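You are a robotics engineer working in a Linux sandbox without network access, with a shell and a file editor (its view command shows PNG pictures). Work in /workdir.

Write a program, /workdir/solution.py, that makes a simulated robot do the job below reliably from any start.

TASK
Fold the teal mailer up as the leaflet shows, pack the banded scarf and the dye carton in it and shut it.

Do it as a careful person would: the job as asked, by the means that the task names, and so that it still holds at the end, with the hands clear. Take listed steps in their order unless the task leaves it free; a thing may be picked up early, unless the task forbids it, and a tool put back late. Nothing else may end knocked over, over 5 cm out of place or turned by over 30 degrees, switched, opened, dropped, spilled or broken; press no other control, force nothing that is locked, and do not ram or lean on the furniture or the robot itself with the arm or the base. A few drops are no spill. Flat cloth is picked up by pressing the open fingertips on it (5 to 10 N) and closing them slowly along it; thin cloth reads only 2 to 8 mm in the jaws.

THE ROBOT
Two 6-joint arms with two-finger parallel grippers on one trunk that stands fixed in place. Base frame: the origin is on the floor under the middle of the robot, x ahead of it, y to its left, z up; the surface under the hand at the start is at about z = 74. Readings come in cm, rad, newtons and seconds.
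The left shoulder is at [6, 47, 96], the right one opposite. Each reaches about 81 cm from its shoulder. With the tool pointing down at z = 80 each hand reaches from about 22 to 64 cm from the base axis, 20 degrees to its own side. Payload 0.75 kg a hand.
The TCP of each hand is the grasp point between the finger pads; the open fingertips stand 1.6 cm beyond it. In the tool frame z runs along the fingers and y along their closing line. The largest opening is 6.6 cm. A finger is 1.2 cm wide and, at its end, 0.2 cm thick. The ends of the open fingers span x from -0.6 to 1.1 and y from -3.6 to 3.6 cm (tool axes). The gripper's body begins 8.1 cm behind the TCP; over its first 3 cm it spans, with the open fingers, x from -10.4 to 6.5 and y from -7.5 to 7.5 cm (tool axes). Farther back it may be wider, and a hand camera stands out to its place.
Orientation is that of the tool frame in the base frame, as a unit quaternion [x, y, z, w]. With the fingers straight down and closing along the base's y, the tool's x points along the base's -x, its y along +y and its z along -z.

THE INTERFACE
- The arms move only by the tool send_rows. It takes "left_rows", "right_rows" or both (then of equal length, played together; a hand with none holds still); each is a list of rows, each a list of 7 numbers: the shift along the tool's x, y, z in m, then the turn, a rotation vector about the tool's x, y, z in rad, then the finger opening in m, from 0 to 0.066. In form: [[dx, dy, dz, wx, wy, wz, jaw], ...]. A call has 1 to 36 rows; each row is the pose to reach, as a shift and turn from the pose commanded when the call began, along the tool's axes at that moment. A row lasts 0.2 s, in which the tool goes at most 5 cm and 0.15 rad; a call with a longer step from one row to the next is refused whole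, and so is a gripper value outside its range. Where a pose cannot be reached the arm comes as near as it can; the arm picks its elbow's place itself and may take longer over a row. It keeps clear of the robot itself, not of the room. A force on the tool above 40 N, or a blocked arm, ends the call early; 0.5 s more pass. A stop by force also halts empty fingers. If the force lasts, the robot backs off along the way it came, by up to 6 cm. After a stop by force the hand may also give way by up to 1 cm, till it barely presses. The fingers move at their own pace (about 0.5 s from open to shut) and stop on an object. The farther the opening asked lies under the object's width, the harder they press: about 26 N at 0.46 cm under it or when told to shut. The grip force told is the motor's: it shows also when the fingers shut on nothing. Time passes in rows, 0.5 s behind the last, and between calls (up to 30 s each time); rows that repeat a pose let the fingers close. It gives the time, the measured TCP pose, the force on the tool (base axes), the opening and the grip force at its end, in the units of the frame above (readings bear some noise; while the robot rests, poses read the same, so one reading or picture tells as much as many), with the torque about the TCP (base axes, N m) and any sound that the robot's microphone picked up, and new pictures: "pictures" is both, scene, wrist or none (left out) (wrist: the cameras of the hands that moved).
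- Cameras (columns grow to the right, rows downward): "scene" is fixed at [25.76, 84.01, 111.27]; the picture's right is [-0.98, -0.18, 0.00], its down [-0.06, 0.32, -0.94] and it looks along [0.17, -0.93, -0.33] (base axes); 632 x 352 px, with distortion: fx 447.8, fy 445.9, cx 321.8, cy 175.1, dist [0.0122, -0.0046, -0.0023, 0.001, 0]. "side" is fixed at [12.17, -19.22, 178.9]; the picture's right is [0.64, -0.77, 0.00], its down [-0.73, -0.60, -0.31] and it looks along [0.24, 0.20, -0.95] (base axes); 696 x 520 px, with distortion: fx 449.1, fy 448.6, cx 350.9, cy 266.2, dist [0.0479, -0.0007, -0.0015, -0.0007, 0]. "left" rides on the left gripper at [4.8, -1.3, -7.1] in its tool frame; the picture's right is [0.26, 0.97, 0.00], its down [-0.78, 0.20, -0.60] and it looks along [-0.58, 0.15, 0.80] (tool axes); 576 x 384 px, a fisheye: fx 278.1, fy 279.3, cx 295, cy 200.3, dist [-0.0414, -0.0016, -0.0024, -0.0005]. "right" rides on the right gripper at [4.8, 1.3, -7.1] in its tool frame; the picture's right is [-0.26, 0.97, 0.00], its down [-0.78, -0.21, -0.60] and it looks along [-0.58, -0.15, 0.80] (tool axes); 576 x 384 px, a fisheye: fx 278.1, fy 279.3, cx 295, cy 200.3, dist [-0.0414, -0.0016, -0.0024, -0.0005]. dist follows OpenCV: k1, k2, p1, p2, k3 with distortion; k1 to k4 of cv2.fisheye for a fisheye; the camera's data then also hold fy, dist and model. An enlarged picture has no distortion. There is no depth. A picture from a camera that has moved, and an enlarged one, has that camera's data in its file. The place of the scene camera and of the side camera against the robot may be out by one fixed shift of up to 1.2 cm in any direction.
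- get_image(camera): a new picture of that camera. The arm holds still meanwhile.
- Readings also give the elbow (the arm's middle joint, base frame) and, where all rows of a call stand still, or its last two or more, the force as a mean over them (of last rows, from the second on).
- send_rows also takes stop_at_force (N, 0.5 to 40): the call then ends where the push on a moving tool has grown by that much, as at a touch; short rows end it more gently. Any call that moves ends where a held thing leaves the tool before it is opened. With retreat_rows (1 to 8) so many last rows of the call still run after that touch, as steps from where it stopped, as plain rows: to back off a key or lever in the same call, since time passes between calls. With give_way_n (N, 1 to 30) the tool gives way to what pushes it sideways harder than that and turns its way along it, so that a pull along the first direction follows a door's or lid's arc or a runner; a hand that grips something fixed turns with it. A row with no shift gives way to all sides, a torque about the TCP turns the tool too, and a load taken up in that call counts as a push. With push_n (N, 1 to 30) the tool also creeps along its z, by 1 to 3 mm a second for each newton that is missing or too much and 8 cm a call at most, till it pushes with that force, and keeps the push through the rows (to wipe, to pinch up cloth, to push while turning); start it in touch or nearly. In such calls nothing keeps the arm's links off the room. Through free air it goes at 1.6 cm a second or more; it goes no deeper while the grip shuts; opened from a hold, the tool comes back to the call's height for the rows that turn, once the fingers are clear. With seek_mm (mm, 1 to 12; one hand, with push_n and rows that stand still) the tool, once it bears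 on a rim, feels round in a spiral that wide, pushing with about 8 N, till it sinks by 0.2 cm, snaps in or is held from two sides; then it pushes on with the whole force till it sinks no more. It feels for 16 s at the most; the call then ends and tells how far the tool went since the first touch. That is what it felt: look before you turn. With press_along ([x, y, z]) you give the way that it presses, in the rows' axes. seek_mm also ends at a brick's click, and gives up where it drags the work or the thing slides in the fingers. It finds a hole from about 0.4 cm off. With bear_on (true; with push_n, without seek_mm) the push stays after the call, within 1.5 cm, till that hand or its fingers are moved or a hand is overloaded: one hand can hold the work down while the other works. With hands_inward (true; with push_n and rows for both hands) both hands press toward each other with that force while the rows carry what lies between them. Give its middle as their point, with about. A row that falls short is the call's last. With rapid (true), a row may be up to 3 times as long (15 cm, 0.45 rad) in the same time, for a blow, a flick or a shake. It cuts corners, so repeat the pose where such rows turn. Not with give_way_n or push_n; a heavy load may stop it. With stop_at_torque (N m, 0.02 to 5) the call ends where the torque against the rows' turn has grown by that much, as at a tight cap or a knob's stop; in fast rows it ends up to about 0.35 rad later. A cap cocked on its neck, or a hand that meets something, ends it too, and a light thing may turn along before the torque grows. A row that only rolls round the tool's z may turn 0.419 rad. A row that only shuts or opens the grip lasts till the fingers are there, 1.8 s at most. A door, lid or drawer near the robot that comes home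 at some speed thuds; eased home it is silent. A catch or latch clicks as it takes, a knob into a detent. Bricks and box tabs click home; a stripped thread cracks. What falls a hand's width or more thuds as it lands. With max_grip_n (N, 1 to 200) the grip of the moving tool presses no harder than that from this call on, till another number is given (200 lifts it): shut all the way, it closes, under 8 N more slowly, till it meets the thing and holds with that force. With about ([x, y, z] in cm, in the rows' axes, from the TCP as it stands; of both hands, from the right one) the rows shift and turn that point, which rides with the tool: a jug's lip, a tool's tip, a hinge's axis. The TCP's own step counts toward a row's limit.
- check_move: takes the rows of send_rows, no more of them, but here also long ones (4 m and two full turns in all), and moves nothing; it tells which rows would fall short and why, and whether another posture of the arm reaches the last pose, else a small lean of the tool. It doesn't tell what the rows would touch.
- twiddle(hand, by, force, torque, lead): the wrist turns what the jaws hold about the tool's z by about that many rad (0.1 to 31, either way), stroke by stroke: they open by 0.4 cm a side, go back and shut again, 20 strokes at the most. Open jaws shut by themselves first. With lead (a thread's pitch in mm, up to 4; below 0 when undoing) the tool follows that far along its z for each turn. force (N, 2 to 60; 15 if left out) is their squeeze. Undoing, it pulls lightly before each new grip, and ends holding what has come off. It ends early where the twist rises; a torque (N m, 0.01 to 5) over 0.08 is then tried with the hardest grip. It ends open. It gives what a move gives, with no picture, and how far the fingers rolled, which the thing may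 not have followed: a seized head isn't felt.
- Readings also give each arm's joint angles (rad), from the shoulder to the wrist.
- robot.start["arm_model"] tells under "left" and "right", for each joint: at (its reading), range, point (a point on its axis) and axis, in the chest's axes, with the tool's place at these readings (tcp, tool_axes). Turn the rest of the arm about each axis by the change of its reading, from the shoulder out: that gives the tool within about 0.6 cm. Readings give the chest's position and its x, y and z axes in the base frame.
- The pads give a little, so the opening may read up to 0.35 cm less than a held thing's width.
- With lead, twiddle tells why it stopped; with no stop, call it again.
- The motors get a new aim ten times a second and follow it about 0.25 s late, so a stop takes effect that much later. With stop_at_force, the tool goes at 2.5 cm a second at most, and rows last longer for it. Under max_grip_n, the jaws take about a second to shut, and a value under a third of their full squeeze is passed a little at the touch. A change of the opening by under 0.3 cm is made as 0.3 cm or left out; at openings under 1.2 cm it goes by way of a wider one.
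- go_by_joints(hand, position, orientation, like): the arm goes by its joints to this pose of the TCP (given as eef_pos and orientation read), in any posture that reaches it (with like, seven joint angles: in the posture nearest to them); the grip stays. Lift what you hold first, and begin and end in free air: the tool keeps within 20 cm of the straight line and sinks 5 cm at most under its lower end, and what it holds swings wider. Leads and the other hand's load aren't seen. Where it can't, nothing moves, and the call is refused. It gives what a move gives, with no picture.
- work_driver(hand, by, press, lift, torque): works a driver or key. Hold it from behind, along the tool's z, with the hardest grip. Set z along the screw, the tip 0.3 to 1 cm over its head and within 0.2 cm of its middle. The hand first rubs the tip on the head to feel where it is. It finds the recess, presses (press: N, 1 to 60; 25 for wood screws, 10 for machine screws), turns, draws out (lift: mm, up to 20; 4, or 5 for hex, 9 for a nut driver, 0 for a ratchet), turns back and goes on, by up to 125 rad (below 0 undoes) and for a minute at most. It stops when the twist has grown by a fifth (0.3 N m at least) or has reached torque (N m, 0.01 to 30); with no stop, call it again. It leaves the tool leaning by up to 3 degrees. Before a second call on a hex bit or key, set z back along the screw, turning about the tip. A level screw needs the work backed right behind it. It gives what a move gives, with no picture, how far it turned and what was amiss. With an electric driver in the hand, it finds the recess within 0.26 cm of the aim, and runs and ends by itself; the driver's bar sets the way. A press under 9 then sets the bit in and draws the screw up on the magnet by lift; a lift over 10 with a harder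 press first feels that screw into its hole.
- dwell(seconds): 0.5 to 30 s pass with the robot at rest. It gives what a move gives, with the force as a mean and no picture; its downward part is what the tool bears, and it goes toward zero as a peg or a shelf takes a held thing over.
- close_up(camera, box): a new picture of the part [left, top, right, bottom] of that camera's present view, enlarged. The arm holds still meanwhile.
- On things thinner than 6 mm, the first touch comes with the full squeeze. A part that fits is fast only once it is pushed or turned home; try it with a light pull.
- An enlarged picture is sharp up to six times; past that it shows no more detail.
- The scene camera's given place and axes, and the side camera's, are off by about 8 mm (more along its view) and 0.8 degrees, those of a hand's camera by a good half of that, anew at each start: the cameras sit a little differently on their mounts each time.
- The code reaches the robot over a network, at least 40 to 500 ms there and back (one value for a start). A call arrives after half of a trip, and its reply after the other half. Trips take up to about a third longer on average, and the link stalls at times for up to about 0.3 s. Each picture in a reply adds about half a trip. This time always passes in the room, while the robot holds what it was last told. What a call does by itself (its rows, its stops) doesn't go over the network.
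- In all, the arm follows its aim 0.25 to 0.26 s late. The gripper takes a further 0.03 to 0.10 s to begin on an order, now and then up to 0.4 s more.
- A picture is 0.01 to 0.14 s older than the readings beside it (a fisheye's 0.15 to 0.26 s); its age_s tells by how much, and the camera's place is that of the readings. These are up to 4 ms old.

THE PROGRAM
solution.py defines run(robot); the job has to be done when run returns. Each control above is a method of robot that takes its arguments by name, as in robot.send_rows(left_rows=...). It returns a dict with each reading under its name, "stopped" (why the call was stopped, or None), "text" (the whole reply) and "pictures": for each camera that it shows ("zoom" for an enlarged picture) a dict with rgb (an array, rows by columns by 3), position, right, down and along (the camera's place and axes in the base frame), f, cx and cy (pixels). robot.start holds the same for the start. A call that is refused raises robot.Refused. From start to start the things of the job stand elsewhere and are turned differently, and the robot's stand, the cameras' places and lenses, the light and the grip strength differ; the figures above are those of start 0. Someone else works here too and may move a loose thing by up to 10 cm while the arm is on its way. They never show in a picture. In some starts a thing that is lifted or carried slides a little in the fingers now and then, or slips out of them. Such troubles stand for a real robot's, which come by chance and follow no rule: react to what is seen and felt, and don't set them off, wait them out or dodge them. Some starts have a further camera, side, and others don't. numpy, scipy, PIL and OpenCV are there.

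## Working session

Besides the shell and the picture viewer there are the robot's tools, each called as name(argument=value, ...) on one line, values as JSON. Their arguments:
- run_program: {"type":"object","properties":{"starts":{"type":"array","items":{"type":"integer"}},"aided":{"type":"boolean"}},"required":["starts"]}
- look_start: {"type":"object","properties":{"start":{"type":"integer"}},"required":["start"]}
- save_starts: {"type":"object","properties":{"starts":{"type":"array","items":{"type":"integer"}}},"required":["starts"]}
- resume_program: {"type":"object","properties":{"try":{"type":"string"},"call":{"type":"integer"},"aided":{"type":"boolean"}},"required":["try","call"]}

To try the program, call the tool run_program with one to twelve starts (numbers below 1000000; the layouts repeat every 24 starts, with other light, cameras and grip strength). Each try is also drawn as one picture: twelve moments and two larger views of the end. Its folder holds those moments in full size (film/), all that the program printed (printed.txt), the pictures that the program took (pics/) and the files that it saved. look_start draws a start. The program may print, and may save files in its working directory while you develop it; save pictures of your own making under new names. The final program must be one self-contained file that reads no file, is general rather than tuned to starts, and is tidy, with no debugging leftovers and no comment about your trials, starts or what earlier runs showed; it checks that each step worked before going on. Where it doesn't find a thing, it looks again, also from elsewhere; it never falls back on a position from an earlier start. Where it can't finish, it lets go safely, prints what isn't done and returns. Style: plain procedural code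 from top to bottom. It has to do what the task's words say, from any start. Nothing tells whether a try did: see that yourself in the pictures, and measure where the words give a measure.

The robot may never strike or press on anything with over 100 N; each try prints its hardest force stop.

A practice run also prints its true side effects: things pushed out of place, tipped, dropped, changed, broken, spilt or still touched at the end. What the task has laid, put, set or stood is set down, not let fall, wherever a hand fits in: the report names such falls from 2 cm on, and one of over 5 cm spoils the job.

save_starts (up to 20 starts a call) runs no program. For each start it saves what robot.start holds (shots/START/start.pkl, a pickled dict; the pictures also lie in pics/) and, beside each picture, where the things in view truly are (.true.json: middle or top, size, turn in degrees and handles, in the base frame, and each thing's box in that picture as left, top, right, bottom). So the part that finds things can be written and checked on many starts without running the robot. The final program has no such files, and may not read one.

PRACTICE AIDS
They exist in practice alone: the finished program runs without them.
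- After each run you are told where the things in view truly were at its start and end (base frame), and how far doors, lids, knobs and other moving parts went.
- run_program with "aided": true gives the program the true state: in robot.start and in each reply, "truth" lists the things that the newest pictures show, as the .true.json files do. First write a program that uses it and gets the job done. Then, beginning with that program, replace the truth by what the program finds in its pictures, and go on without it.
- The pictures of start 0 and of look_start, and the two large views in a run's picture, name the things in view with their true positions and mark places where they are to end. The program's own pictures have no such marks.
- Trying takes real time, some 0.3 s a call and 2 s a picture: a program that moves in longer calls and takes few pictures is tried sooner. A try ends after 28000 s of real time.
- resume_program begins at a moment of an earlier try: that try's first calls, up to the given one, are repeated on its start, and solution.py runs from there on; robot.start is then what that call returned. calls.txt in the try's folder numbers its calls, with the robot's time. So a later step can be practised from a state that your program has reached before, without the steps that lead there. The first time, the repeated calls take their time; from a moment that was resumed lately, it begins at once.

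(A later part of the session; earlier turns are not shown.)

```bash
cd /workdir; cat src/c_model.py src/g_stage.py src/w_run.py src/x_dev.py; cat exp/e51.py exp/e53.py
```

```text
# ---------------------------------------------------------------- the mailer
# Its frame: origin in the middle of the bottom, x to the right side wall, y to the lid.

HALF = 0.15


def mirrored(half):
    return half + [(-x, y) for x, y in half[::-1]]


def make_panels():
    """name: (parent, point on the crease, direction of the crease, outline in the flat blank)"""
    ear = [(9.0, 5.97), (13.76, 5.97), (14.17, 6.4), (14.17, 10.09), (11.68, 11.49), (9.0, 11.66)]
    notch = [(0.0, -10.8), (0.55, -10.94), (0.95, -11.33), (1.1, -11.86)]
    corner = [(7.7, 26.28), (7.55, 27.05), (7.09, 27.78), (6.33, 28.29), (5.62, 28.44)]
    wing = [(8.22, 12.23), (9.02, 12.32), (9.9, 12.68), (10.76, 13.27), (11.76, 14.26), (12.65, 15.39),
            (13.52, 16.78), (13.52, 20.25), (8.22, 22.13)]
    panels = {
        "base": (None, None, None, mirrored([(9.33, -5.65), (9.33, 5.65)])),
        "front": ("base", (0, -5.65), (-1, 0), mirrored(notch + [(9.0, -11.86), (9.0, -5.65)])[:-1]),
        "back": ("base", (0, 5.65), (1, 0), mirrored([(9.0, 5.65), (9.0, 11.96)])),
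        "lid": ("back", (0, 11.96), (1, 0), mirrored([(8.22, 11.96), (8.22, 22.86)])),
        "tuck": ("lid", (0, 22.86), (1, 0), mirrored([(7.7, 22.86)] + corner))}
    for hand, s in SIDE.items():
        for name, parent, x, outline in (
                ("outer", "base", 9.33, [(9.33, -5.75), (15.63, -5.75), (15.63, 5.75), (9.33, 5.75)]),
                ("top", hand + " outer", 15.63, [(15.63, -5.33), (16.3, -5.32), (16.3, 5.32), (15.63, 5.33)]),
                ("inner", hand + " top", 16.3, [(16.3, -5.32), (22.3, -5.03), (22.3, 5.03), (16.3, 5.32)]),
                ("front ear", "front", 9.0, [(x, -y) for x, y in ear[::-1]]),
                ("back ear", "back", 9.0, ear),
                ("wing", "lid", 8.22, wing)):
            panels[hand + " " + name] = (parent, (s * x, 0), (0, -s), [(s * a, b) for a, b in outline][::s])
    return panels


PANELS = make_panels()
SLOTS = [[(x - 0.25, y - 1.2), (x - 0.25, y + 1.2), (x + 0.25, y + 1.2), (x + 0.25, y - 1.2)]
         for x in (-8.65, 8.65) for y in (-2.96, 2.96)]


def mailer_axes(pose=None):
    return about(UP, np.degrees((W.pose if pose is None else pose)[2]))


def in_world(points, pose=None):
    """Base-frame place of points given in the mailer's frame, with z from the table."""
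    pose = W.pose if pose is None else pose
    return np.asarray(points, float) @ mailer_axes(pose).T + [pose[0], pose[1], TABLE]


def in_mailer(points):
    return (np.asarray(points, float) - [W.pose[0], W.pose[1], TABLE]) @ mailer_axes()


def panel_frames(angle):
    """For each panel, the turn and shift that take it from the flat blank to its place at these crease angles."""
    frames = {}
    for name, (parent, point, direction, _) in PANELS.items():
        rot, shift = frames.get(parent, (np.eye(3), np.zeros(3)))
        if parent and angle.get(name, 0):
            step, pivot = about([*direction, 0], angle[name]), np.array([*point, HALF])
            rot, shift = rot @ step, shift + rot @ (pivot - step @ pivot)
        frames[name] = rot, shift
    return frames


def on_panel(name, point, angle):
    rot, shift = panel_frames(angle)[name]
    return rot @ point + shift


def flat_outline():
    """Points on the cut edges of the flat blank's upper face, and the outward normals there."""
    outlines = [np.array(p[3], np.float32) for p in PANELS.values()]
    points, normals = [], []
    for i, outline in enumerate(outlines + [np.array(s) for s in SLOTS]):
        for a, b in zip(outline, np.roll(outline, -1, 0)):
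            length = np.linalg.norm(b - a)
            normal = np.array([b[1] - a[1], a[0] - b[0]]) / length
            for s in np.arange(0.2, length - 0.19, 0.25) if length > 0.6 else []:
                q = a + (b - a) * s / length
                on_tab = abs(q[0]) > 22.2 and 1.6 < abs(q[1]) < 4.3
                beside = tuple(map(float, q + 0.08 * normal))
                joined = i < len(outlines) and any(cv2.pointPolygonTest(o, beside, False) >= 0 for o in outlines)
                if not on_tab and not joined:
                    points.append([*q, 2 * HALF])
                    normals.append([*normal, 0])
    return np.array(points), np.array(normals)


FLAT_POINTS, FLAT_NORMALS = flat_outline()


def surface_points(name, step=2.0):
    """A grid of points on a panel of the flat blank, clear of its edges."""
    outline = np.array(PANELS[name][3], np.float32)
    low, high = outline.min(0), outline.max(0)
    grid = [(x, y) for x in np.arange(low[0] + 1.2, high[0], step) for y in np.arange(low[1] + 1.2, high[1], step)]
    return np.array([(x, y, HALF) for x, y in grid if cv2.pointPolygonTest(outline, (float(x), float(y)), True) > 0.9]).reshape(-1, 3)


SURFACE = {name: surface_points(name) for name in PANELS}


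def folded(points, angle):
    """Where the points of each panel lie in the mailer's frame at these crease angles."""
    return np.vstack([points[name] @ rot.T + shift for name, (rot, shift) in panel_frames(angle).items()])


def pose_change(goal, start):
    """The shift and the shortest turn from one pose of the mailer to another."""
    d = np.asarray(goal, float) - start
    return np.array([d[0], d[1], (d[2] + np.pi) % (2 * np.pi) - np.pi])


# ---------------------------------------------------------------- getting ready, and keeping the mailer in reach

VIEWS = (((-14, 2, 14), (30, 5, 90)), ((-10, -2, 9), (-20, 25, 40)), ((-14, 2, 8), (90, 25, 30)), ((-13, -3, 9), (-35, 28, -20)),
         ((-13, -2, 7), (-20, 30, 70)), ((-13, 2, 7), (30, 10, 10)), ((-14, 0, 6), (100, 20, 80)))
CELLS = np.stack(np.meshgrid(np.arange(0, 80, 0.25), np.arange(-70, 70, 0.25), indexing="ij"), -1)


def overhead(x, y, height, tilt=0, facing=0):
    """A pose in the base frame, with the open fingertips at x, y and the camera facing that azimuth."""
    rot = leaning(facing, tilt, facing)
    return Pose(np.array([x, y, TABLE + height]) - rot @ fingertip(OPEN, 0), rot, OPEN)


def find_blank():
    """Looks over the table from several places until the flat blank is in view."""
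    for left, right in ((24, -12), (38, -2), (8, -28)):
        fly(left=[overhead(36, left, 26, -5, -50)], right=[overhead(36, right, 26, -5, 50)])
        W.pose, score = search_pose(pictures(*HANDS))
        if score > 0.45:
            return
    raise Stuck("the teal mailer is not to be seen")


def calibrate(views):
    """Learns the joints' offsets and the blank's pose from views of the blank; begins again if they disagree."""
    for _ in range(3):
        seen = []
        for point, lean in views:
            fly(**{hand: [viewpoint(hand, point, lean)] for hand in HANDS})
            seen += filter(None, map(sight_blank, HANDS, pictures(*HANDS)))
            counts = [sum(view[0] == hand for view in seen) for hand in HANDS]
            error = fit_arms(seen) if min(counts) else np.inf
        if min(counts) >= 2 and error < 0.25:
            return
        find_blank()
    raise Stuck("the hands cannot be placed against the mailer")


def survey(*places):
    """Pictures of the table from above, with the right hand at each of these y and the left hand beside it."""
    cams = []
    for y in places:
        fly(left=[overhead(33, y + 44, 26, -10)], right=[overhead(33, y, 26, -10)])
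        cams += pictures(*HANDS)
    return cams


def map_table(cams):
    """For each cell of the table, how far it is to the nearest thing other than the mailer."""
    votes = np.zeros(CELLS.shape[:2])
    for cam in cams:
        taken = np.where(np.logical_or(*colours(cam)), -1.0, cam["rgb"].max(2) > 70)
        votes += pick(taken, project(cam, np.dstack([CELLS, np.full(votes.shape, TABLE + 0.6)])))
    beside = (np.abs(in_mailer(np.dstack([CELLS, votes]))[..., :2]) > (10, 7)).any(2)
    things = cv2.morphologyEx(np.uint8((votes > 0) & (CELLS[..., 0] > 27) & beside), cv2.MORPH_OPEN, np.ones((5, 5)))
    things = cv2.morphologyEx(things, cv2.MORPH_CLOSE, np.ones((17, 17)))
    W.room = (cv2.distanceTransform(1 - things, cv2.DIST_L2, 5) - cv2.distanceTransform(things, cv2.DIST_L2, 5)) / 4


def crowding(points, pose, margin=1.2):
    """How far the worst of these points of the mailer's frame comes nearer than margin to other things."""
    return max(0, margin - sample(W.room, 4 * (in_world(points, pose)[:, :2] - CELLS[0, 0])[:, ::-1]).min())


def footprint():
    """Points along the edges of the mailer's panels that are low enough to meet things on the table."""
    points = folded({name: np.vstack([np.linspace([*a, 0], [*b, 0], 8) for a, b in zip(p[3], p[3][1:] + p[3][:1])])
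                     for name, p in PANELS.items()}, W.angle)
    return points[points[:, 2] < 3.2]


def best_stage(yaw, points):
    """The pose of the mailer nearest to where both hands work best, with the table free at these points of its frame."""
    poses = [np.array([x, y, np.radians(yaw + d)]) for x in (36.5, 35.5) for y in np.arange(6, 23.0) for d in (0, -5, 5)]
    return min(poses, key=lambda p: 10 * crowding(points, p) + p[1] + abs(p[0] - 36.5) + 0.6 * abs(np.degrees(p[2]) - yaw))


def next_leg(goal):
    """The end of the first straight slide on a way to goal that keeps clear of other things."""
    points, change = footprint(), pose_change(goal, W.pose)
    margin = 2.5 - crowding(points, goal, 2.5)

    def cost(via):
        legs = np.vstack([np.linspace(W.pose, via, 8)[1:], np.linspace(via, W.pose + change, 8)[1:]])
        detour = np.linalg.norm((via - W.pose) * [1, 1, 15]) + np.linalg.norm((W.pose + change - via) * [1, 1, 15])
        return sum(crowding(points, pose, margin) ** 2 for pose in legs) + 0.3 * detour + 1.5 * (via != W.pose + change).any()
    vias = [W.pose + change] + [np.array([x, y, W.pose[2] + part * change[2]]) for x in range(31, 42, 2) for y in range(6, 27, 3)
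                                for part in (0, 0.5, 1)]
    step = min((via for via in vias if np.abs((via - W.pose) * [1, 1, 15]).max() > 0.7), key=cost) - W.pose
    return W.pose + step / np.ceil(abs(step[2]) / 0.6 + 1e-9)


def drag_blank(goal):
    """Presses the fingertips of both hands on panels that lie flat, and slides the mailer to goal."""
    if max(W.angle.values()) < 20:
        points = np.vstack([SURFACE[name] for name in PANELS if name.endswith(("inner", "ear", "wing", "tuck"))])
    else:
        points = np.array([(s * x, 0, HALF) for s in (-1, 1) for x in (17.5, 19, 20.5)])
    places = {}
    for hand in HANDS:
        ideal = 37, (W.pose[1] + goal[1]) / 2 - 21 * SIDE[hand]
        misses = [np.linalg.norm(in_world(points, pose)[:, :2] - ideal, axis=1) for pose in (W.pose, goal)]
        places[hand] = points[np.maximum(*misses).argmin()]

    def at(hand, pose, height, down=0, pull=0):
        point = in_world([*places[hand][:2], 0.4 + height], pose)
        way = in_world(places[hand], goal) - in_world(places[hand])
        dx, dy, _ = point - W.arm[hand].point[0]
        away = np.degrees(np.arctan2(dy, dx))
        rot = leaning(away, np.clip(np.hypot(dx, dy) - 36, 0, 35), away)
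        return Pose(point - rot @ fingertip(0, 0), rot, 0, pull * way / max(np.linalg.norm(way), 0.5) - down * UP)
    fly(**{hand: [at(hand, W.pose, 10), at(hand, W.pose, 2)] for hand in HANDS})
    play({hand: [at(hand, W.pose, 0.5)] for hand in HANDS}, speed=0.7, free=True)
    play({hand: [at(hand, W.pose, 0), at(hand, W.pose, 0, 4)] for hand in HANDS}, speed=0.4)
    play({hand: [at(hand, pose, 0, 4, 2.5) for pose in np.linspace(W.pose, goal, 5)[[0, 0, 1, 2, 3, 4]]] for hand in HANDS},
         speed=0.8, hold=2, push_n=8, press_along=unit(sum(-arm.goal[1][2] for arm in W.arm.values())).tolist())
    for arm in W.arm.values():
        arm.lost = True
    play({hand: [at(hand, goal, 0), at(hand, goal, 3)] for hand in HANDS}, speed=1.5)
    play({hand: [at(hand, goal, 12)] for hand in HANDS})
    W.pose = goal


def slide_box(goal):
    """Takes the box by its front wall and slides it to goal."""
    hand = "left" if W.pose[1] + goal[1] > 16 else "right"
    pinch_front_wall(hand, 0)
    go(hand, *[carried(present(hand), pose) for pose in np.linspace(W.pose, goal, 5)[1:]], speed=0.8, spin=0.04, hold=2)
    W.pose = goal
    free_front_wall(hand)


def stage(yaw, reach, slack=(1.8, 2.2, 0.11)):
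    """Slides the mailer to where the next step can be done, with the table free to reach cm on its right."""
    for _ in range(8):
        points = np.vstack([footprint(), [(reach, y, 0) for y in range(-7, 8)], [(reach - 3, y, 0) for y in range(-12, 13)]])
        goal = best_stage(yaw, points)
        if ((np.abs(pose_change(goal, W.pose)) < slack).all() and W.pose[1] < 23
                and crowding(points, W.pose) < crowding(points, goal) + 0.9):
            return
        flat = max(W.angle[hand + " outer"] + W.angle[hand + " inner"] for hand in HANDS) < 12
        try:
            (drag_blank if flat else slide_box)(next_leg(goal))
        except Blocked:
            back_off()
        look(*HANDS)
    raise Stuck("the mailer does not slide into reach")


# ---------------------------------------------------------------- the job

def back_off():
    """Frees both hands after a move that was cut short: first the one that moved, then the one that holds the mailer."""
    def attempt(hand, pose, **options):
        with suppress(Blocked, Stuck):
            go(hand, pose, **options)
    hands = sorted(HANDS, key=lambda hand: hand not in W.busy)
    if W.source and W.reply["right_grip_width"] > W.arm["right"].jaw + 4:
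        with suppress(Blocked, Stuck):
            put_back()
    for hand in hands:
        jaw = max(W.arm[hand].jaw, min(W.reply[hand + "_grip_width"] + 3, OPEN))
        attempt(hand, present(hand, jaw), hold=2)
        for shift in (-4 * W.arm[hand].goal[1][:, 2], 7 * UP):
            attempt(hand, shifted(present(hand, jaw), shift), speed=1.5, max_grip_n=200)


def fold(action, args, least, changed, yaw=-90, reach=24, clicks=0):
    """Does one step of the folding, again if need be, until each crease in least stands near its angle or beyond it."""
    for tries in range(5):
        lacking = [f"the {name} panel does not stay folded" for name in least if W.angle[name] < least[name] - 2 * tries]
        lacking += ["the side wall's tabs do not click home"] * (W.clicks < clicks)
        if not lacking:
            return
        if tries == 4:
            raise Stuck(lacking[0])
        try:
            stage(yaw, reach)
            action(*args)
        except Blocked:
            back_off()
        look(*HANDS, changed=changed)


def lift_wall(wall):
    if W.angle[f"left {wall} ear"] < 9:
        loosen_ear(wall)
    raise_wall(wall)


def get_ready(robot):
    W.robot, W.reply, W.angle = robot, robot.start, dict.fromkeys(PANELS, 0.0)
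    for hand in HANDS:
        W.arm[hand] = make_arm(robot.start, hand)
        W.arm[hand].mount = fit_mount(robot.start, hand)[:2]
    find_blank()
    calibrate(VIEWS[:4])
    map_table(survey(-28, -12))
    stage(-90, 24, (1.0, 1.2, 0.06))
    calibrate(VIEWS)


def raise_walls():
    for wall in ("back", "front"):
        fold(lift_wall, [wall], {wall: 30}, [wall, f"left {wall} ear"])
    fold(crease_front_wall, [], {"front": 72}, ["front"])
    fold(crease_back_wall, [], {"back": 72}, ["back"])


def fold_ears():
    for hand in HANDS:
        for wall in ("back", "front"):
            fold(fold_ear, [hand, wall], {f"{hand} {wall} ear": 72}, [f"{hand} {wall} ear"])
    fold(straighten_walls, [], {"back": 81, "front": 81}, ["back", "front"])


def fold_sides():
    for hand, yaw, reach in (("right", -90, 24), ("left", -80, 10)):
        flap, clicks = side_flap(hand), W.clicks + 2
        fold(lift_side, [hand], {flap[0]: 20}, flap, yaw, reach)
        fold(latch_side, [hand, clicks], {flap[0]: 80, flap[2]: 80}, flap, yaw, min(reach, 12.5), clicks)


def pack_goods():
    pack(SCARF, 2 * HALF)
    pack(CARTON, 2 * HALF + SCARF.height)


def shut_box():
    for hand in ("right", "left"):
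        fold(fold_wing, [hand], {hand + " wing": 86}, [hand + " wing"], -88, 10)
    fold(fold_tuck, [], {"tuck": 44}, ["tuck"], -88, 10)
    fold(shut_lid, [], {"lid": 85}, ["lid", "tuck"], -88, 10)


import pickle, time, traceback, sys
np.set_printoptions(precision=2, suppress=True, linewidth=200)
AIDED = False; LOOKS = []; LOG = []; BIAS = np.zeros(3); TR = {}; TC = [-9]; T0 = time.time()
def truth(): return TR
def tpose(T):
    m = T['teal mailer']; a = np.radians(m['yaw'])
    for n, sg in (('back wall', 1), ('front wall', -1)):
        if n in T:
            d = (np.array(T[n]['pivot']) - m['centre']) * sg; b = np.arctan2(d[1], d[0]) - np.pi / 2
            a = a + np.pi * np.round((b - a) / np.pi); break
    if 'left outer wall' in T and 'right outer wall' in T:
        d = np.array(T['right outer wall']['pivot']) - T['left outer wall']['pivot']; a = np.arctan2(d[1], d[0])
    return W.pose + pose_change([m['centre'][0], m['centre'][1], a], W.pose)
def short(n): return ''.join(w[0] for w in n.split()) if ' ' in n else n
def key_of(n): return n.replace(' wall top',' top').replace(' wall','').replace('lid wing','wing').replace('tuck flap','tuck')
def tangles(T0):
    T={key_of(n):t for n,t in T0.items() if 'now' in t}; A={k:t['now'] for k,t in T.items()}
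    def ang(k,sg):
        d=mailer_axes().T@np.array(T[k]['axis'])*(1 if k.startswith('left') else -1); return np.degrees(np.arctan2(d[2]*sg,d[1]))
    for s in HANDS:
        if s+' front ear' in T: A.setdefault('front',ang(s+' front ear',-1))
        if s+' back ear' in T: A.setdefault('back',ang(s+' back ear',1))
    for s in HANDS:
        if s+' wing' in T and 'back' in A: A.setdefault('lid',(ang(s+' wing',1)-A['back']+90)%360-90)
    return A
def astr(A): return ' '.join(f"{short(n)}={v:.0f}" for n, v in sorted(A.items()) if abs(v) > 1.5)
def pstr(p): return f"({p[0]:.1f},{p[1]:.1f},{np.degrees(p[2]):.0f})"
def where(): return '/'.join(f.name for f in traceback.extract_stack()[:-2] if f.filename.endswith('solution.py') and f.name not in ('run','guarded','look','fold','track','<module>','play','go','fly','<listcomp>'))
def say(*a): print(f"[{W.reply['clock']:.0f}]", *a, file=open('log.txt','a'), flush=True)
_take = take_readings
def take_readings(reply):
    odd=[l for l in reply.get('text','').split('\n') if l.strip() and not l.startswith(('left_','right_','chest','clock','truth','stops so far','picture')) and 'joints allow' not in l]
    if 'left_joint angles' in reply:
        _take(reply); LOG.append(dict(where=' '.join(f'{f.name}:{f.lineno}' for f in traceback.extract_stack()[:-1] if f.filename.endswith('solution.py') and f.name not in ('run','guarded','fold','play','go')), pose=W.pose,
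            reply={k:v for k,v in reply.items() if k not in ('pictures','text','truth')}, arms={h:dict(goal=a.goal,force=a.force,jaw=a.jaw,now=tool_pose(h),q=a.q,offset=a.offset,lead=a.lead,command=a.command) for h,a in W.arm.items()}))
    if odd: say('  TEXT',where(),' / '.join(odd)[:200])
    if reply.get('pictures') and reply['clock'] > TC[0] + 3: TR.clear()
    if reply.get('pictures'): TC[0] = reply['clock']; TR.update({t['name'].replace('teal mailer ', ''): t for t in reply.get('truth', [])})
def keep(kind, cams, **k):
    LOOKS.append(dict(kind=kind, where=where(), clock=W.reply['clock'], cams=[dict(c, rgb=cv2.imencode('.png', c['rgb'])[1]) for c in cams], truth=dict(TR),
        pose=None if W.pose is None else W.pose.copy(), angle=dict(W.angle), hands={h:(*tool_pose(h),W.reply[h+'_grip_width']) for h in HANDS}, **k))
_track = globals().get('track')
def track(cams, changed=()):
    keep('track', cams, changed=list(changed)); old = dict(W.angle)
    if not AIDED: _track(cams, changed)
    has = 'teal mailer' in TR
    if has: tp, ta = tpose(TR) + W.bias, tangles(TR); LOOKS[-1].update(tpose=tp, tangle=ta)
    if AIDED and has: W.pose = tp; W.angle.update(ta)
    err = ''
    if has and not AIDED: err = ' ERR '+pstr(W.pose-tp)+' '+' '.join(f'{short(k)}{W.angle[k]-v:+.0f}' for k,v in ta.items() if abs(W.angle[k]-v)>5)
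    say(where(), pstr(W.pose), ' '.join(f"{short(k)}={v:.0f}" for k,v in W.angle.items() if abs(v-old[k])>3 or k in changed)+err)
_fit_thing = fit_thing
def fit_thing(goods, cams, place):
    keep('thing', cams, name=goods.name, near=place); p = _fit_thing(goods, cams, place); t = TR.get(goods.name); e = ''
    if t: e = p-[*t['centre'][:2],t['foot_top_z'][1],np.radians(t['yaw'])]; e[3]=(np.degrees(e[3])+90)%180-90
    say(where(), goods.name, 'in mailer', in_mailer(p[:3]), 'moved', p[:3]-place[:3], 'ERR', e, 'grip', W.reply['right_grip_width']); return p
_fit_arms = fit_arms
def fit_arms(views):
    e = _fit_arms(views); W.last = (len(views), e); W.views = list(views); return e
_calibrate = calibrate
def calibrate(views):
    _calibrate(views); W.bias = W.pose - tpose(TR) if 'teal mailer' in TR else np.zeros(3); say('cal', W.last[0], round(W.last[1], 3), pstr(W.pose), 'err', pstr(W.pose - tpose(TR)) if 'teal mailer' in TR else '', *[np.degrees(a.offset).round(1) for a in W.arm.values()])
_map_table = map_table
def map_table(cams):
    keep('survey', cams); _map_table(cams); np.save('room.npy', W.room)
_next_leg = next_leg
def next_leg(goal):
    g = _next_leg(goal); say('slide', pstr(W.pose), '>', pstr(g), 'goal', pstr(goal)); return g
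_back_off = back_off
def back_off():
    e = sys.exc_info(); say('BLOCKED', str(e[1])[:110], [f'{f.name}:{f.lineno}' for f in traceback.extract_tb(e[2])][1:]); _back_off()
def save_state(name):
    pickle.dump({k: v for k, v in vars(W).items() if k != 'robot'}, open(name + '.state', 'wb')); say('STATE', name, f'real {time.time()-T0:.0f}')
def guarded(robot, state, *steps):
    try:
        if state: vars(W).update(pickle.load(open(state, 'rb'))); W.robot = robot; take_readings(robot.start)
        else: get_ready(robot); save_state('ready')
        for f in steps: f(); save_state(f.__name__)
        print('DONE', W.reply['clock'])
    except Exception as e: print('ERR', W.reply['clock'], str(e)[:100]); say('ERR', type(e).__name__, str(e)[:100], [f'{f.name}:{f.lineno}' for f in traceback.extract_tb(sys.exc_info()[2])])
    finally: pickle.dump(LOOKS, open('looks.pkl', 'wb')); pickle.dump(LOG, open('log.pkl', 'wb'))
def run(robot): guarded(robot,None,raise_walls,fold_ears,fold_sides,pack_goods,shut_box)
def run(robot):
    W.bias = np.zeros(3)
    guarded(robot,'/workdir/runs/073_start25/fold_ears.state',fold_sides,pack_goods,shut_box)
```

```bash
cd /workdir; cat src/e_track.py src/h_find.py src/i_pack.py; cat sq.py lg.py; ls runs/075_start25 runs/075_start25/pics | head -80
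```

```text
# ---------------------------------------------------------------- following the mailer while it is folded

NAMES = list(PANELS)
FLAP_SHAPES = ((0, 0, 0), (0, 8, 20), (18, 4, 20), (35, 4, 21), (50, 8, 25), (45, 30, 35), (52, 55, 58), (52, 72, 10), (90, 90, 90))


def make_edges():
    """A map of the flat blank's panels, 0.1 cm a pixel; points on their outlines, with normal, panel and whether cut."""
    labels, found = np.full((640, 640), -1, np.int32), []
    shapes = [(i, PANELS[name][3]) for i, name in enumerate(NAMES)] + [(-1, slot) for slot in SLOTS]
    for i, outline in shapes:
        cv2.fillPoly(labels, [np.int32((np.array(outline) * 10 + 320) * 16)], i, shift=4)
    for i, outline in shapes:
        for a, b in zip(np.array(outline), np.roll(outline, -1, 0)):
            length = np.linalg.norm(b - a)
            normal = np.array([b[1] - a[1], a[0] - b[0]]) / length
            for q in np.linspace(a, b, 2 * int(length / 0.45) + 1)[1::2]:
                if not (abs(q[0]) > 22.2 and 1.6 < abs(q[1]) < 4.3):
                    beside = labels[tuple(np.rint((q + 0.12 * normal) * 10 + 320).astype(int)[::-1])]
                    found.append(([*q, HALF], [*normal, 0], max(i, 0), beside in (-1, max(i, 0))))
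    return labels, *map(np.array, zip(*found))


LABELS, EDGE_POINT, EDGE_NORMAL, EDGE_PANEL, EDGE_CUT = make_edges()


def hangs_on(name, crease):
    return name == crease or name != "base" and hangs_on(PANELS[name][0], crease)


MOVES = np.array([[hangs_on(name, crease) for crease in NAMES] for name in NAMES])
RIMS = [np.vstack([np.linspace([*a, z], [*b, z], 1 + int(np.hypot(*np.subtract(a, b)) / 2.5), endpoint=False)
                   for a, b in zip(p[3], p[3][1:] + p[3][:1])]) for p in PANELS.values() for z in (HALF,)]


def prepared(cam):
    """The camera with what the fit needs: how teal each pixel is, and whether it is card (1), hand (0) or neither (-1)."""
    rgb = cv2.GaussianBlur(cam["rgb"].astype(np.float32), (0, 0), 0.7)
    card = colours(cam)[0]
    dark = cv2.morphologyEx(np.uint8((rgb.max(2) < 70) & ~card), cv2.MORPH_OPEN, np.ones((5, 5)))
    known = cv2.erode(1 - dark, np.ones((7, 7)), borderValue=0)
    return dict(cam, teal=np.clip(rgb[..., 1] - rgb[..., 0], 0, None), known=known, sign=known * (2.0 * card - 1))


def world_frames(state):
    """Turns and shifts of all panels in the base frame. A state is the pose, then the crease angles in degrees."""
    rots, shifts = map(np.array, zip(*panel_frames(dict(zip(NAMES, state[3:]))).values()))
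    return mailer_axes(state) @ rots, in_world(shifts, state)


def first_hit(rots, shifts, eye, points, skip=None):
    """How far behind each point its line of sight meets a panel; below 0 the point is hidden."""
    start, way = np.einsum("pi,pij->pj", eye - shifts, rots)[:, None], (points - eye) @ rots
    t = (HALF - start[..., 2]) / (way[..., 2] + 1e-9)
    u, v = (np.clip((start[..., k] + t * way[..., k]) * 10 + 320.5, 0, 639).astype(int) for k in (0, 1))
    panel = np.arange(len(NAMES))[:, None]
    return (np.where((LABELS[v, u] == panel) & (panel != skip) & (t > 0), t, np.inf).min(0) - 1) * np.linalg.norm(points - eye, axis=1)


def match_edges(cam, rots, shifts, reach):
    """For each edge point at which the teal must end: place, panel, miss in pixels (nan: not found), and its gradient."""
    eye, rot = cam["position"], rots[EDGE_PANEL]
    middle, normal, face = np.einsum("nij,nj->ni", rot, EDGE_POINT) + shifts[EDGE_PANEL], np.einsum("nij,nj->ni", rot, EDGE_NORMAL), rot[..., 2]
    view, along = (eye - middle) / np.linalg.norm(eye - middle, axis=1)[:, None], np.cross(face, normal)
    side = np.sign(np.sum(face * view, 1))[:, None]
    out = np.cross(along, view) * side
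    out /= np.linalg.norm(out, axis=1)[:, None]
    behind = first_hit(rots, shifts, eye, middle + 0.35 * out)
    use = (first_hit(rots, shifts, eye, middle - 0.3 * normal, EDGE_PANEL) > -0.1) & (
        np.isinf(behind) | EDGE_CUT & (behind > 0.3) & (np.sum(normal * view, 1) > 0.3))
    points = (middle + HALF * np.where(EDGE_CUT[:, None], side * face, out))[use]
    uv, n = edge_normals(cam, points, along[use], out[use])
    seen, strength = find_drop(cam["teal"], uv, n, reach, 0.5)
    miss = np.where((strength > 6) & (pick(cam["known"], seen) > 0), np.sum((seen - uv) * n, 1), np.nan)
    gradient = np.stack([np.sum((project(cam, points + d) - uv) * n, 1) for d in np.eye(3) / 100], 1) * 100
    keep = pick(cam["known"], uv) > 0
    return points[keep], EDGE_PANEL[use][keep], miss[keep], gradient[keep]


def refine(cams, state, slack, reaches):
    """Moves the state so that the model's edges fall on those seen. Slack tells how freely each of its numbers moves."""
    prior = state
    for reach in reaches:
        rots, shifts = world_frames(state)
        points, panel, miss, gradient = map(np.concatenate, zip(*[match_edges(cam, rots, shifts, reach) for cam in cams]))
        axes = np.array([UP] + [rot @ [*PANELS[name][2], 0] * np.pi / 180 for name, rot in zip(NAMES[1:], rots[1:])])
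        pivots = np.array([rot @ [*(PANELS[name][1] or (0, 0)), HALF] for name, rot in zip(NAMES, rots)]) + shifts
        turns = (np.cross(points, gradient) @ axes.T - gradient @ np.cross(axes, pivots).T) * MOVES[panel]
        jac = np.column_stack([gradient[:, :2], turns[:, 0], 0 * miss, turns[:, 1:]])
        jac, miss, step = np.nan_to_num(jac[np.isfinite(miss)]), miss[np.isfinite(miss)], np.zeros(len(state))
        for _ in range(3):
            weighted = jac.T / (1 + ((miss - jac @ step) / (0.3 * reach)) ** 2) / (3 * reach)
            step = np.linalg.solve(weighted @ jac + np.diag(slack ** -2.0), weighted @ miss + (prior - state) / slack ** 2)
        state = state + step
    return state


def agreement(cams, state):
    """How well the mailer in this state explains the pictures, by the area it covers and by its edges."""
    rots, shifts = world_frames(state)
    total, points = 0, np.vstack([rim @ rot.T + shift for rim, rot, shift in zip(RIMS, rots, shifts)])
    for cam in cams:
        mask = np.zeros(cam["sign"].shape, np.uint8)
        for rim in np.split(np.int32(project(cam, points) * 4), np.cumsum([len(rim) for rim in RIMS])[:-1]):
            cv2.fillPoly(mask, [rim], 1, shift=2)
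        total += cam["sign"][mask > 0].sum() / 25
        total += np.sum(np.nan_to_num(1.5 / (1 + (match_edges(cam, rots, shifts, 4)[2] / 2.5) ** 4)) - 0.5)
    return total


def with_angles(state, names, angles):
    state = state.copy()
    state[[3 + NAMES.index(name) for name in names]] = angles
    return state


def side_flap(hand):
    return [f"{hand} {part}" for part in ("outer", "top", "inner")]


def settled(state):
    """The state within what the box allows: a rolled-in side wall holds its ears and the walls square."""
    angle = dict(zip(NAMES, state[3:]))
    for hand in HANDS:
        if angle[hand + " outer"] > 82 and sum(angle[name] for name in side_flap(hand)) > 255:
            state = with_angles(state, side_flap(hand) + [hand + " front ear", hand + " back ear", "front", "back"], 90)
    return with_angles(state, ["lid"], min(angle["lid"], 91))


def search_creases(cams, state, creases, gain):
    """Tries other angles for these creases, one after the other, and takes those that agree better by gain."""
    groups = [([name], np.arange(-12, 115, 9)) for name in NAMES[1:] if not name.endswith(("outer", "top", "inner"))]
    groups += [(side_flap(hand), FLAP_SHAPES) for hand in HANDS]
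    if W.angle["tuck"] > 30:
        groups.append((["lid", "tuck"], [(lid, 90) for lid in (60, 70, 80, 90)]))
    for names, shapes in groups:
        if names[0] in creases:
            slack = with_angles(np.full(len(state), 1e-4), names, 15)
            tries = sorted((settled(with_angles(state, names, shape)) for shape in shapes), key=lambda s: -agreement(cams, s))
            best = max((settled(refine(cams, s, slack, (8, 4))) for s in tries[:3]), key=lambda s: agreement(cams, s))
            if agreement(cams, best) > agreement(cams, state) + gain:
                state = best
    return state


def track(cams, changed=()):
    """Brings the mailer's pose and crease angles up to date from pictures. The changed creases may stand at any angle."""
    cams, angles = [prepared(cam) for cam in cams], [W.angle[name] for name in NAMES]
    rigid, slack = (np.r_[3, 3, 0.2, np.full(len(NAMES), degrees)] for degrees in (1e-4, 3))
    found = []
    for pose in (W.pose, W.pose + pose_change(search_pose(cams)[0], W.pose)):
        state = search_creases(cams, refine(cams, np.r_[pose, angles], rigid, (20, 12, 6)), changed, 2)
        found.append(settled(refine(cams, state, with_angles(slack, changed, 10), (10, 6, 4, 3))))
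    state = found[int(agreement(cams, found[1]) > agreement(cams, found[0]) + 15)]
    if len(cams) > 1:
        state = settled(refine(cams, search_creases(cams, state, NAMES, 8), slack, (6, 4, 3)))
    W.pose, W.angle = state[:3], dict(zip(NAMES, state[3:]))


# ---------------------------------------------------------------- finding the goods
# A thing's place is the middle of its top face and the way of its length: x, y, z, yaw.

Goods = namedtuple("Goods", "name length width height pale")      # pale: where, along its length, its top is pale
SCARF = Goods("banded scarf", 11.3, 5.3, 1.9, (-1.97, 1.97))
CARTON = Goods("dye carton", 9.0, 5.2, 1.8, (-2.3, 4.5))


def markings(goods, cam):
    """Which pixels show the scarf's blue and purple or the carton's yellow, and how pale each pixel is."""
    r, g, b = cv2.split(cv2.GaussianBlur(cam["rgb"].astype(np.float32), (0, 0), 0.8))
    if goods is SCARF:
        return (b > 1.3 * g) & (b - np.minimum(r, g) > 30), b / 200
    return (r + b < 1.67 * g) & (r > 0.95 * g) & (g > 70), b / 200


def search_thing(goods, cams):
    """The place on the table at which the pictures best show the thing's markings, and how well they do."""
    cells = np.dstack([CELLS[60:260], np.full(CELLS[60:260].shape[:2], TABLE + 2.5)])
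    coloured, pale = np.float32(np.max([[pick(image, project(cam, cells)) for image in markings(goods, cam)] for cam in cams], 0))
    dx, dy = np.mgrid[-30:31, -30:31] / 4
    found = []
    for yaw in np.radians(np.arange(0, 360, 10)):
        u, v = dx * np.cos(yaw) + dy * np.sin(yaw), dy * np.cos(yaw) - dx * np.sin(yaw)
        beyond = np.maximum(np.abs(u) - goods.length / 2, np.abs(v) - goods.width / 2)
        on_pale = (goods.pale[0] < u) & (u < goods.pale[1])
        ends, middle, ring = (zone / zone.sum() for zone in ((beyond < 0) & ~on_pale, (beyond < 0) & on_pale, (0 < beyond) & (beyond < 1)))
        match = cv2.filter2D(coloured, -1, ends - middle - ring)
        score = match * (1 + cv2.filter2D(pale, -1, middle - ring))
        found.append((score.max(), *cells.reshape(-1, 3)[score.argmax()], yaw))
    return np.array(max(found)[1:]), max(found)[0]


def fit_thing(goods, cams, place):
    """Moves the place until the outline of the thing's top, and that of its pale part, lie on edges in the pictures."""
    lines = [(u, v, 1, 0) for u in {-goods.length / 2, *goods.pale, goods.length / 2} for v in np.linspace(-2.3, 2.3, 15)]
    lines += [(u * goods.length, s * goods.width / 2, 0, 1) for s in (-1, 1) for u in np.linspace(-0.47, 0.47, 30)]
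    points, normals = (np.insert(a, 2, 0, 1) for a in np.hsplit(np.array(lines), 2))
    points = points + np.multiply.outer([[0.07, 0.2, 0.45], [-0.07, -0.2, -0.45]], normals)
    images = [(prepared(cam)["known"], *cv2.split(cv2.GaussianBlur(cam["rgb"].astype(np.float32), (0, 0), 1.0))) for cam in cams]

    def cost(x):
        total = 0
        for cam, (known, *channels) in zip(cams, images):
            uv = project(cam, points @ turn(x[3] * UP).T + x[:3])
            step = np.linalg.norm([np.subtract(*sample(channel, uv)) for channel in channels], axis=0)
            total -= np.mean(np.where(sample(known, uv).min(0) > 0, np.tanh(step / 70), 0.3), axis=1) @ [2, 1, 1]
        return total + 0.01 * (x[2] - place[2]) ** 2
    starts = [place + [*turn(place[3] * UP) @ [u, v, 0], 0] for u in (0, -1, 1, -2, 2) for v in (-0.3, 0.3)]
    return min((minimize(cost, x, method="Nelder-Mead", options=dict(
        initial_simplex=np.vstack([x, x + np.diag([0.4, 0.4, 0.6, 0.08])]), xatol=0.01, fatol=1e-3)) for x in starts),
        key=lambda fit: fit.fun).x


def find_thing(goods, cams):
    """The thing's place, or None if the pictures do not show it."""
    place, score = search_thing(goods, cams)
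    if score < 0.2:
        return None
    return fit_thing(goods, [cam for cam in cams if pick(markings(goods, cam)[1], project(cam, place[:3])) > 0.3] or cams, place)


# ---------------------------------------------------------------- packing

GRIP_DEPTH = 1.1


def over_thing(place, lean, height, jaw, ahead=-1.0):
    """The right hand's pose with the fingertips height over a thing's top. The lean is an azimuth and a tilt."""
    rot = leaning(*lean, lean[0] + 180)
    return Pose(place[:3] + about(UP, lean[0]) @ [ahead, 0, height] - rot @ fingertip(jaw, 0), rot, jaw)


def strain(pose):
    """How ill a pose suits the right arm's joints."""
    q, miss, twist = posture(W.arm["right"], pose)
    return 30 * miss + 0.4 * twist + 0.5 * max(0, np.degrees(q[1]) - 63) + 0.3 * abs(q[5])


def nearness(pose):
    """How far the hand's body comes too near to the mailer, or to the robot's own bench."""
    card = (in_world(folded(SURFACE, W.angle)) - pose.p) @ pose.rot
    gap = np.linalg.norm(np.maximum(np.abs(card - [-2, 0, -14]) - [8.5, 7.5, 6], 0), axis=1).min()
    x, _, z = pose.p + pose.rot @ [-10.4, 0, -9]
    return max(0, 3 - gap) + max(0, min(21 - x, TABLE + 12 - z))


def best_lean(place):
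    """The lean along the thing's length that suits the hand both where the thing lies and in the box."""
    in_box = {tilt: strain(spot("right", (-1.7, 0, 1), (0, tilt, 180), 0)) + tilt / 10 for tilt in (11, 16, 21, 26)}

    def cost(lean):
        pose = over_thing(place, lean, -GRIP_DEPTH, OPEN)
        return in_box[lean[1]] + 2 * strain(pose) + 2 * nearness(pose)
    return min(((np.degrees(place[3]) + flip, tilt) for flip in (0, 180) for tilt in in_box), key=cost)


def take_thing(goods, place):
    """Looks at the thing from close by, grips it across its width and lifts it. Gives how it sits in the hand."""
    for _ in range(4):
        lean = best_lean(place)
        fly(right=[over_thing(place, lean, 10, OPEN), over_thing(place, lean, 4, OPEN, 0.5)])
        before, place = place, find_thing(goods, pictures("right"))
        if place is None:
            break
        turned = (np.degrees(place[3]) - lean[0] + 90) % 180 - 90
        if np.linalg.norm(place[:2] - before[:2]) < 1.5 and abs(turned) < 10:
            lean = lean[0] + turned, lean[1]
            go("right", over_thing(place, lean, 0.7, OPEN), speed=0.8, free=True)
            go("right", over_thing(place, lean, -GRIP_DEPTH, OPEN), speed=0.5, hold=1)
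            go("right", over_thing(place, lean, -GRIP_DEPTH, 0), hold=6, max_grip_n=12)
            if abs(W.reply["right_grip_width"] - goods.width) > 0.7:
                break
            (p, rot), W.source = W.arm["right"].goal, present("right")
            go("right", over_thing(place, lean, 2, 0), speed=0.8, carrying=True)
            return (place[:3] - p) @ rot, turn(place[3] * UP)[:, 0] @ rot, lean[1]
    raise Blocked(f"the hand misses the {goods.name}")


def put_thing(goods, floor, middle, axis, tilt):
    """Carries the thing over the side wall, sees how it sits in the jaws and sets it down at the height floor."""
    def at(x, y, bottom, jaw=0):
        return spot("right", (x, y, bottom + goods.height - GRIP_DEPTH), (0, tilt, 180), jaw)
    clear, loose = at(-26, -3.5, 4), goods.width + 0.6
    play({"right": flight("right", clear._replace(rot=W.arm["right"].goal[1]), clear)}, speed=2, spin=0.1, free=True, carrying=True)
    go("right", at(-18.5, -3, 7.8), at(-1.7, -3, 7.8), speed=1.5, free=True, carrying=True)
    cams, (p, rot) = pictures("right"), tool_pose("right")
    place = fit_thing(goods, cams, np.r_[p + rot @ middle, np.arctan2(*(rot @ axis)[1::-1])])
    x = np.clip(in_mailer(place[:3])[0] - 0.7, -2.5, 2.5) - 1.7
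    if abs(W.reply["right_grip_width"] - goods.width) > 1:
        raise Blocked(f"the {goods.name} has slipped out")
    y = -0.15 * floor - 0.1
    go("right", at(x, -1.4, 7.4), at(x, -1.4, 5), at(x, y, floor), speed=0.6, hold=2, carrying=True)
    if tool_pose("right")[0][2] > W.arm["right"].goal[0][2] + 1.7:
        raise Blocked(f"the {goods.name} catches on the box")
    go("right", at(x, y, floor, loose), hold=4)
    go("right", at(x, -0.9, 4.5, loose), at(x, -1.4, 7, loose), at(x, -3, 8.5, OPEN), speed=0.7, max_grip_n=200)
    fly(right=[spot("right", (-16, -4, 16), (0, 8, 90), OPEN)])


def put_back():
    """Carries what the right hand holds back to where it lay, low over the table."""
    p, rot = W.arm["right"].goal
    if in_mailer(p)[0] < 20:
        x = in_mailer(p)[0]
        go("right", *[Pose(in_world(k), rot, 0) for k in ((x, -1.4, 8), (x, -3, 10.5), (20, -3, 10.5), (27, -3.5, 6.5))], speed=1.2)
    play({"right": flight("right", shifted(W.source, 3 * UP))}, speed=2, spin=0.1)
    go("right", W.source, speed=0.5)


def seek_thing(goods):
    """Looks over the table, from more places if need be, and notes anew where it is free."""
    cams = survey(-28, -12)
    map_table(cams)
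    place = find_thing(goods, cams)
    if place is None:
        place = find_thing(goods, survey(2, -42))
    if place is None:
        raise Stuck(f"the {goods.name} is not to be seen")
    return place


def pack(goods, floor):
    """Puts the thing in the box, again if need be, until it is seen there."""
    for _ in range(5):
        place = seek_thing(goods)
        try:
            stage(-88, 14.5)
            hold_side_wall("left", 10)
            look_while_held("right")
            put_thing(goods, floor, *take_thing(goods, place))
            let_go("left")
        except Blocked:
            back_off()
        place = find_thing(goods, look(*HANDS))
        if place is not None and (np.abs(in_mailer(place[:3])[:2]) < (7, 4.5)).all():
            return
    raise Stuck(f"the {goods.name} does not get into the box")


import pickle,numpy as np,sys,glob
np.set_printoptions(precision=1,suppress=True,linewidth=200)
for run in sys.argv[3:]:
    L=pickle.load(open(f'runs/{run}/log.pkl','rb')); print('==',run); n=0; prev=None
    for e in L:
        w=e['where']; r=e['reply']
        if any(k in w for k in sys.argv[1].split(',')) and prev is not None and 'let_go' not in w:
            c,sn=np.cos(e['pose'][2]),np.sin(e['pose'][2]); R=np.array([[c,-sn,0],[sn,c,0],[0,0,1]])
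            h=max(('left','right'),key=lambda h:np.linalg.norm(e['arms'][h]['command'][0]-prev['arms'][h]['command'][0])+abs(e['arms'][h]['jaw']-prev['arms'][h]['jaw']))
            A=e['arms'][h]; t=np.array([0.38,0,1.6]); g=A['goal'][0]+A['goal'][1]@t; nn=A['now'][0]+A['now'][1]@t; n+=1
            if n>int(sys.argv[2]): break
            print(f"{r['clock']:.0f} {w.split()[-1][-9:]} {h[0]} at {(nn-[*e['pose'][:2],74])@R} miss {(nn-g)@R} F {(np.array(r[h+'_force'])@R).round().astype(int)} g {r[h+'_grip_width']}/{r[h+'_finger_force']}")
        prev=e
"""python3 lg.py run first last : per-call tip miss (mailer frame), force"""
import pickle,sys,glob,numpy as np
np.set_printoptions(precision=1,suppress=True,linewidth=200)
L=pickle.load(open(glob.glob('runs/'+sys.argv[1]+'*/log.pkl')[0],'rb')); a,b=map(float,sys.argv[2:4]); hands=sys.argv[4:] or ['left','right']
for e in L:
    r=e['reply']
    if not a<=r['clock']<=b: continue
    c,s=np.cos(e['pose'][2]),np.sin(e['pose'][2]); R=np.array([[c,-s,0],[s,c,0],[0,0,1]]); o=f"{r['clock']:.0f} {' '.join(e['where'].split()[-2:]):34s}"
    for h in hands:
        A=e['arms'][h]; t=np.array([0.38,0,1.6]); g=A['goal'][0]+A['goal'][1]@t; n=A['now'][0]+A['now'][1]@t
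        o+=f" {h[0]} at {(n-[*e['pose'][:2],74])@R} miss {(n-g)@R} F {(np.array(r[h+'_force'])@R).round().astype(int)}"+(f" g {r[h+'_grip_width']}/{r[h+'_finger_force']} q {np.degrees(A['q']).round().astype(int)}" if len(hands)==1 else '')
    print(o)
runs/075_start25:
calls.txt
film
film.png
log.pkl
log.txt
looks.pkl
pics
printed.txt
solution.py

runs/075_start25/pics:
251_left.json
251_left.png
251_right.json
251_right.png
257_right.json
257_right.png
275_left.json
275_left.png
275_right.json
275_right.png
286_left.json
286_left.png
286_right.json
286_right.png
292_right.json
292_right.png
335_left.json
335_left.png
335_right.json
335_right.png
341_right.json
341_right.png
355_left.json
355_left.png
355_right.json
355_right.png
361_right.json
361_right.png
375_left.json
375_left.png
375_right.json
375_right.png
381_right.json
381_right.png
395_left.json
395_left.png
395_right.json
395_right.png
```

```bash
cd /workdir; cat runs/075_start25/log.txt | cut -c1-260; python3 sq.py "roll_side,squeeze_side" 45 075_start25
```

```text
[612] fold_sides/lift_side/look_while_held (37.3,12.5,-89)  ERR (0.0,0.5,0) 
[661] fold_sides (37.5,12.5,-88) ro=32 rt=8 ri=20 ERR (-0.0,0.3,-1) rt+6
[661] slide (37.5,12.5,-88) > (36.5,6.0,-90) goal (36.5,6.0,-90)
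[689] fold_sides/stage (36.9,6.1,-89)  ERR (-0.0,0.3,0) 
[705] fold_sides/latch_side/look_while_held (37.2,6.1,-89)  ERR (0.1,0.4,-0) 
[804] fold_sides (36.9,6.1,-89) ro=52 rt=53 ri=56 ERR (-0.2,0.4,-0) rt+14 ri-15 rfe+7 rbe+10
[821] fold_sides/latch_side/look_while_held (37.3,6.2,-89)  ERR (0.1,0.6,-0) rfe+7 rt+14 ri-15
[832]   TEXT fold_sides/latch_side/squeeze_side stopped in row 5 (right hand): the force on the tool passed its limit at 40 N (the readings are from after the stop); the commanded pose is now the measured one
[832] BLOCKED stopped in row 5 (right hand): the force on the tool passed its limit at 40 N (the readings are from after the ['latch_side:1130', 'squeeze_side:1093', 'go:818', 'play:237']
[852] fold_sides (37.6,6.2,-88) ro=53 rt=46 ri=54 ERR (-0.1,0.2,-1) ri-17 rt+15 rfe+6
[868] fold_sides/latch_side/look_while_held (37.9,6.4,-88)  ERR (0.0,0.5,-1) rfe+6 ri-17 rt+14
[880]   TEXT fold_sides/latch_side/squeeze_side stopped in row 6 (right hand): the force on the tool passed its limit at 40 N (the readings are from after the stop); the commanded pose is now the measured one
[880] BLOCKED stopped in row 6 (right hand): the force on the tool passed its limit at 40 N (the readings are from after the ['latch_side:1130', 'squeeze_side:1093', 'go:818', 'play:237']
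[899] fold_sides (38.3,6.6,-86) ro=54 rt=45 ri=55 ERR (-0.0,0.2,0) ri-17 rt+14
[915] fold_sides/latch_side/look_while_held (38.5,6.7,-86)  ERR (0.1,0.4,-0) ri-17 rt+14
[927]   TEXT fold_sides/latch_side/squeeze_side stopped in row 6 (right hand): the force on the tool passed its limit at 40 N (the readings are from after the stop); the commanded pose is now the measured one
[927] BLOCKED stopped in row 6 (right hand): the force on the tool passed its limit at 40 N (the readings are from after the ['latch_side:1130', 'squeeze_side:1093', 'go:818', 'play:237']
[946] fold_sides (38.9,7.0,-84) ro=53 rt=45 ri=55 ERR (0.0,0.3,0) ri-16 rt+15
[946] ERR Stuck the right outer panel does not stay folded ['guarded:1696', 'fold_sides:1604', 'fold:1559']
== 075_start25
709 fly:297 r at [22.2 -0.9 10.1] miss [-0.   0.1  0.3] F [-8  7 -2] g 5.59/0.0
711 side:1065 r at [22.3 -0.9  2.8] miss [0.  0.1 0. ] F [-3  3  4] g 5.59/0.0
716 side:1066 r at [12.  -1.   6.7] miss [ 0.1  0.  -0.1] F [11 -8  2] g 5.57/0.1
720 side:1068 r at [ 9.7 -0.9  6.3] miss [-0.1  0.   0.3] F [12 -5 22] g 2.97/0.1
724 side:1070 r at [ 8.4 -0.7  6. ] miss [0.  0.2 0.8] F [ 17 -10  16] g 1.87/9.3
726 side:1093 r at [ 7.5 -0.7  2.8] miss [-0.2  0.1  0.2] F [11 -7  4] g 3.87/1.0
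729 side:1095 r at [ 8.9 -0.7  2.1] miss [-0.1  0.1 -0. ] F [-18  11  -7] g 0.84/21.0
731 side:1096 r at [ 8.8 -0.8  2.5] miss [-0.1  0.  -0. ] F [-8  4 -6] g 1.36/0.8
733 side:1097 r at [ 8.9 -0.8  2.5] miss [-0.1 -0.  -0. ] F [-17  10  -2] g 0.84/17.7
736 side:1098 r at [ 8.9 -0.6  1.9] miss [-0.1  0.2  1. ] F [ 8 -5 25] g 0.86/18.7
737 side:1099 r at [ 9.2 -0.8  1.2] miss [ 0.2 -0.  -0.3] F [-4  3 -6] g 2.55/0.6
741 side:1095 r at [ 8.9 -0.7  1.4] miss [-0.1  0.1 -0.4] F [-16   8  -5] g 0.84/20.3
743 side:1096 r at [ 8.7 -0.7  2.4] miss [-0.1  0.1 -0.1] F [-9  7 -6] g 1.3/1.2
745 side:1097 r at [ 8.9 -0.7  2.5] miss [-0.1  0.1 -0. ] F [-18  10   0] g 0.84/14.4
748 side:1098 r at [ 8.8 -0.7  1.7] miss [-0.2  0.1  0.8] F [ 1 -1 20] g 0.88/15.3
749 side:1099 r at [ 9.1 -0.9  1.4] miss [ 0.1 -0.1 -0.1] F [-10   6  -7] g 2.46/0.1
752 side:1095 r at [ 8.9 -1.   1.7] miss [-0.1 -0.2 -0.4] F [-9  3 -4] g 0.81/22.6
754 side:1096 r at [ 8.7 -0.9  2.4] miss [-0.1 -0.1 -0.1] F [ 2 -2 -7] g 1.34/0.3
756 side:1097 r at [ 9.  -0.8  2.4] miss [-0.   0.  -0.1] F [-17   9  -1] g 0.86/8.2
759 side:1098 r at [ 8.9 -0.8  0.8] miss [-0.1  0.  -0.1] F [-4  1 14] g 0.9/9.9
760 side:1099 r at [ 9.2 -0.8  1.4] miss [ 0.2 -0.  -0.1] F [-9  4 -6] g 2.51/0.3
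764 side:1095 r at [ 8.9 -0.8  1.1] miss [-0.1  0.  -0.5] F [-18  11 -10] g 0.84/20.9
766 side:1096 r at [ 8.7 -0.8  2.6] miss [-0.1 -0.   0.1] F [-1  1 -6] g 1.36/1.0
769 side:1097 r at [ 8.9 -0.8  2.6] miss [-0.1 -0.   0.1] F [-17   9   0] g 0.81/20.8
771 side:1098 r at [ 8.8 -0.7  2.4] miss [-0.2  0.1  1.5] F [11 -9 26] g 0.84/20.7
773 side:1099 r at [ 9.2 -1.   1. ] miss [ 0.2 -0.2 -0.5] F [-2  0 -6] g 2.53/0.1
776 side:1095 r at [ 9.  -0.9  1.4] miss [-0.  -0.1 -0.5] F [-20   9  -3] g 0.84/19.5
778 side:1096 r at [ 8.8 -0.9  2.2] miss [-0.  -0.1 -0.3] F [ 2 -2 -6] g 1.34/0.7
780 side:1097 r at [ 8.9 -0.9  2.5] miss [-0.1 -0.1  0. ] F [-7  2 -1] g 0.84/17.6
782 side:1098 r at [ 8.9 -0.7  1.8] miss [-0.1  0.1  0.9] F [ 2 -3 23] g 0.86/18.5
784 side:1099 r at [ 9.2 -0.8  1.3] miss [ 0.2 -0.  -0.2] F [-12   7  -7] g 2.55/0.5
786 side:1102 r at [ 9.  -0.9  8.3] miss [ 0.  -0.1 -0.2] F [ 2 -2 -7] g 2.53/0.1
832 side:1093 r at [7.6 0.1 5.2] miss [-0.   0.9  2.7] F [-12   8   0] g 4.93/0.5
880 side:1093 r at [7.6 0.3 5.4] miss [-0.   1.1  2.9] F [-11   9   1] g 4.91/0.7
927 side:1093 r at [7.5 0.5 5.5] miss [-0.1  1.3  3. ] F [-7  6  4] g 4.8/2.9
```

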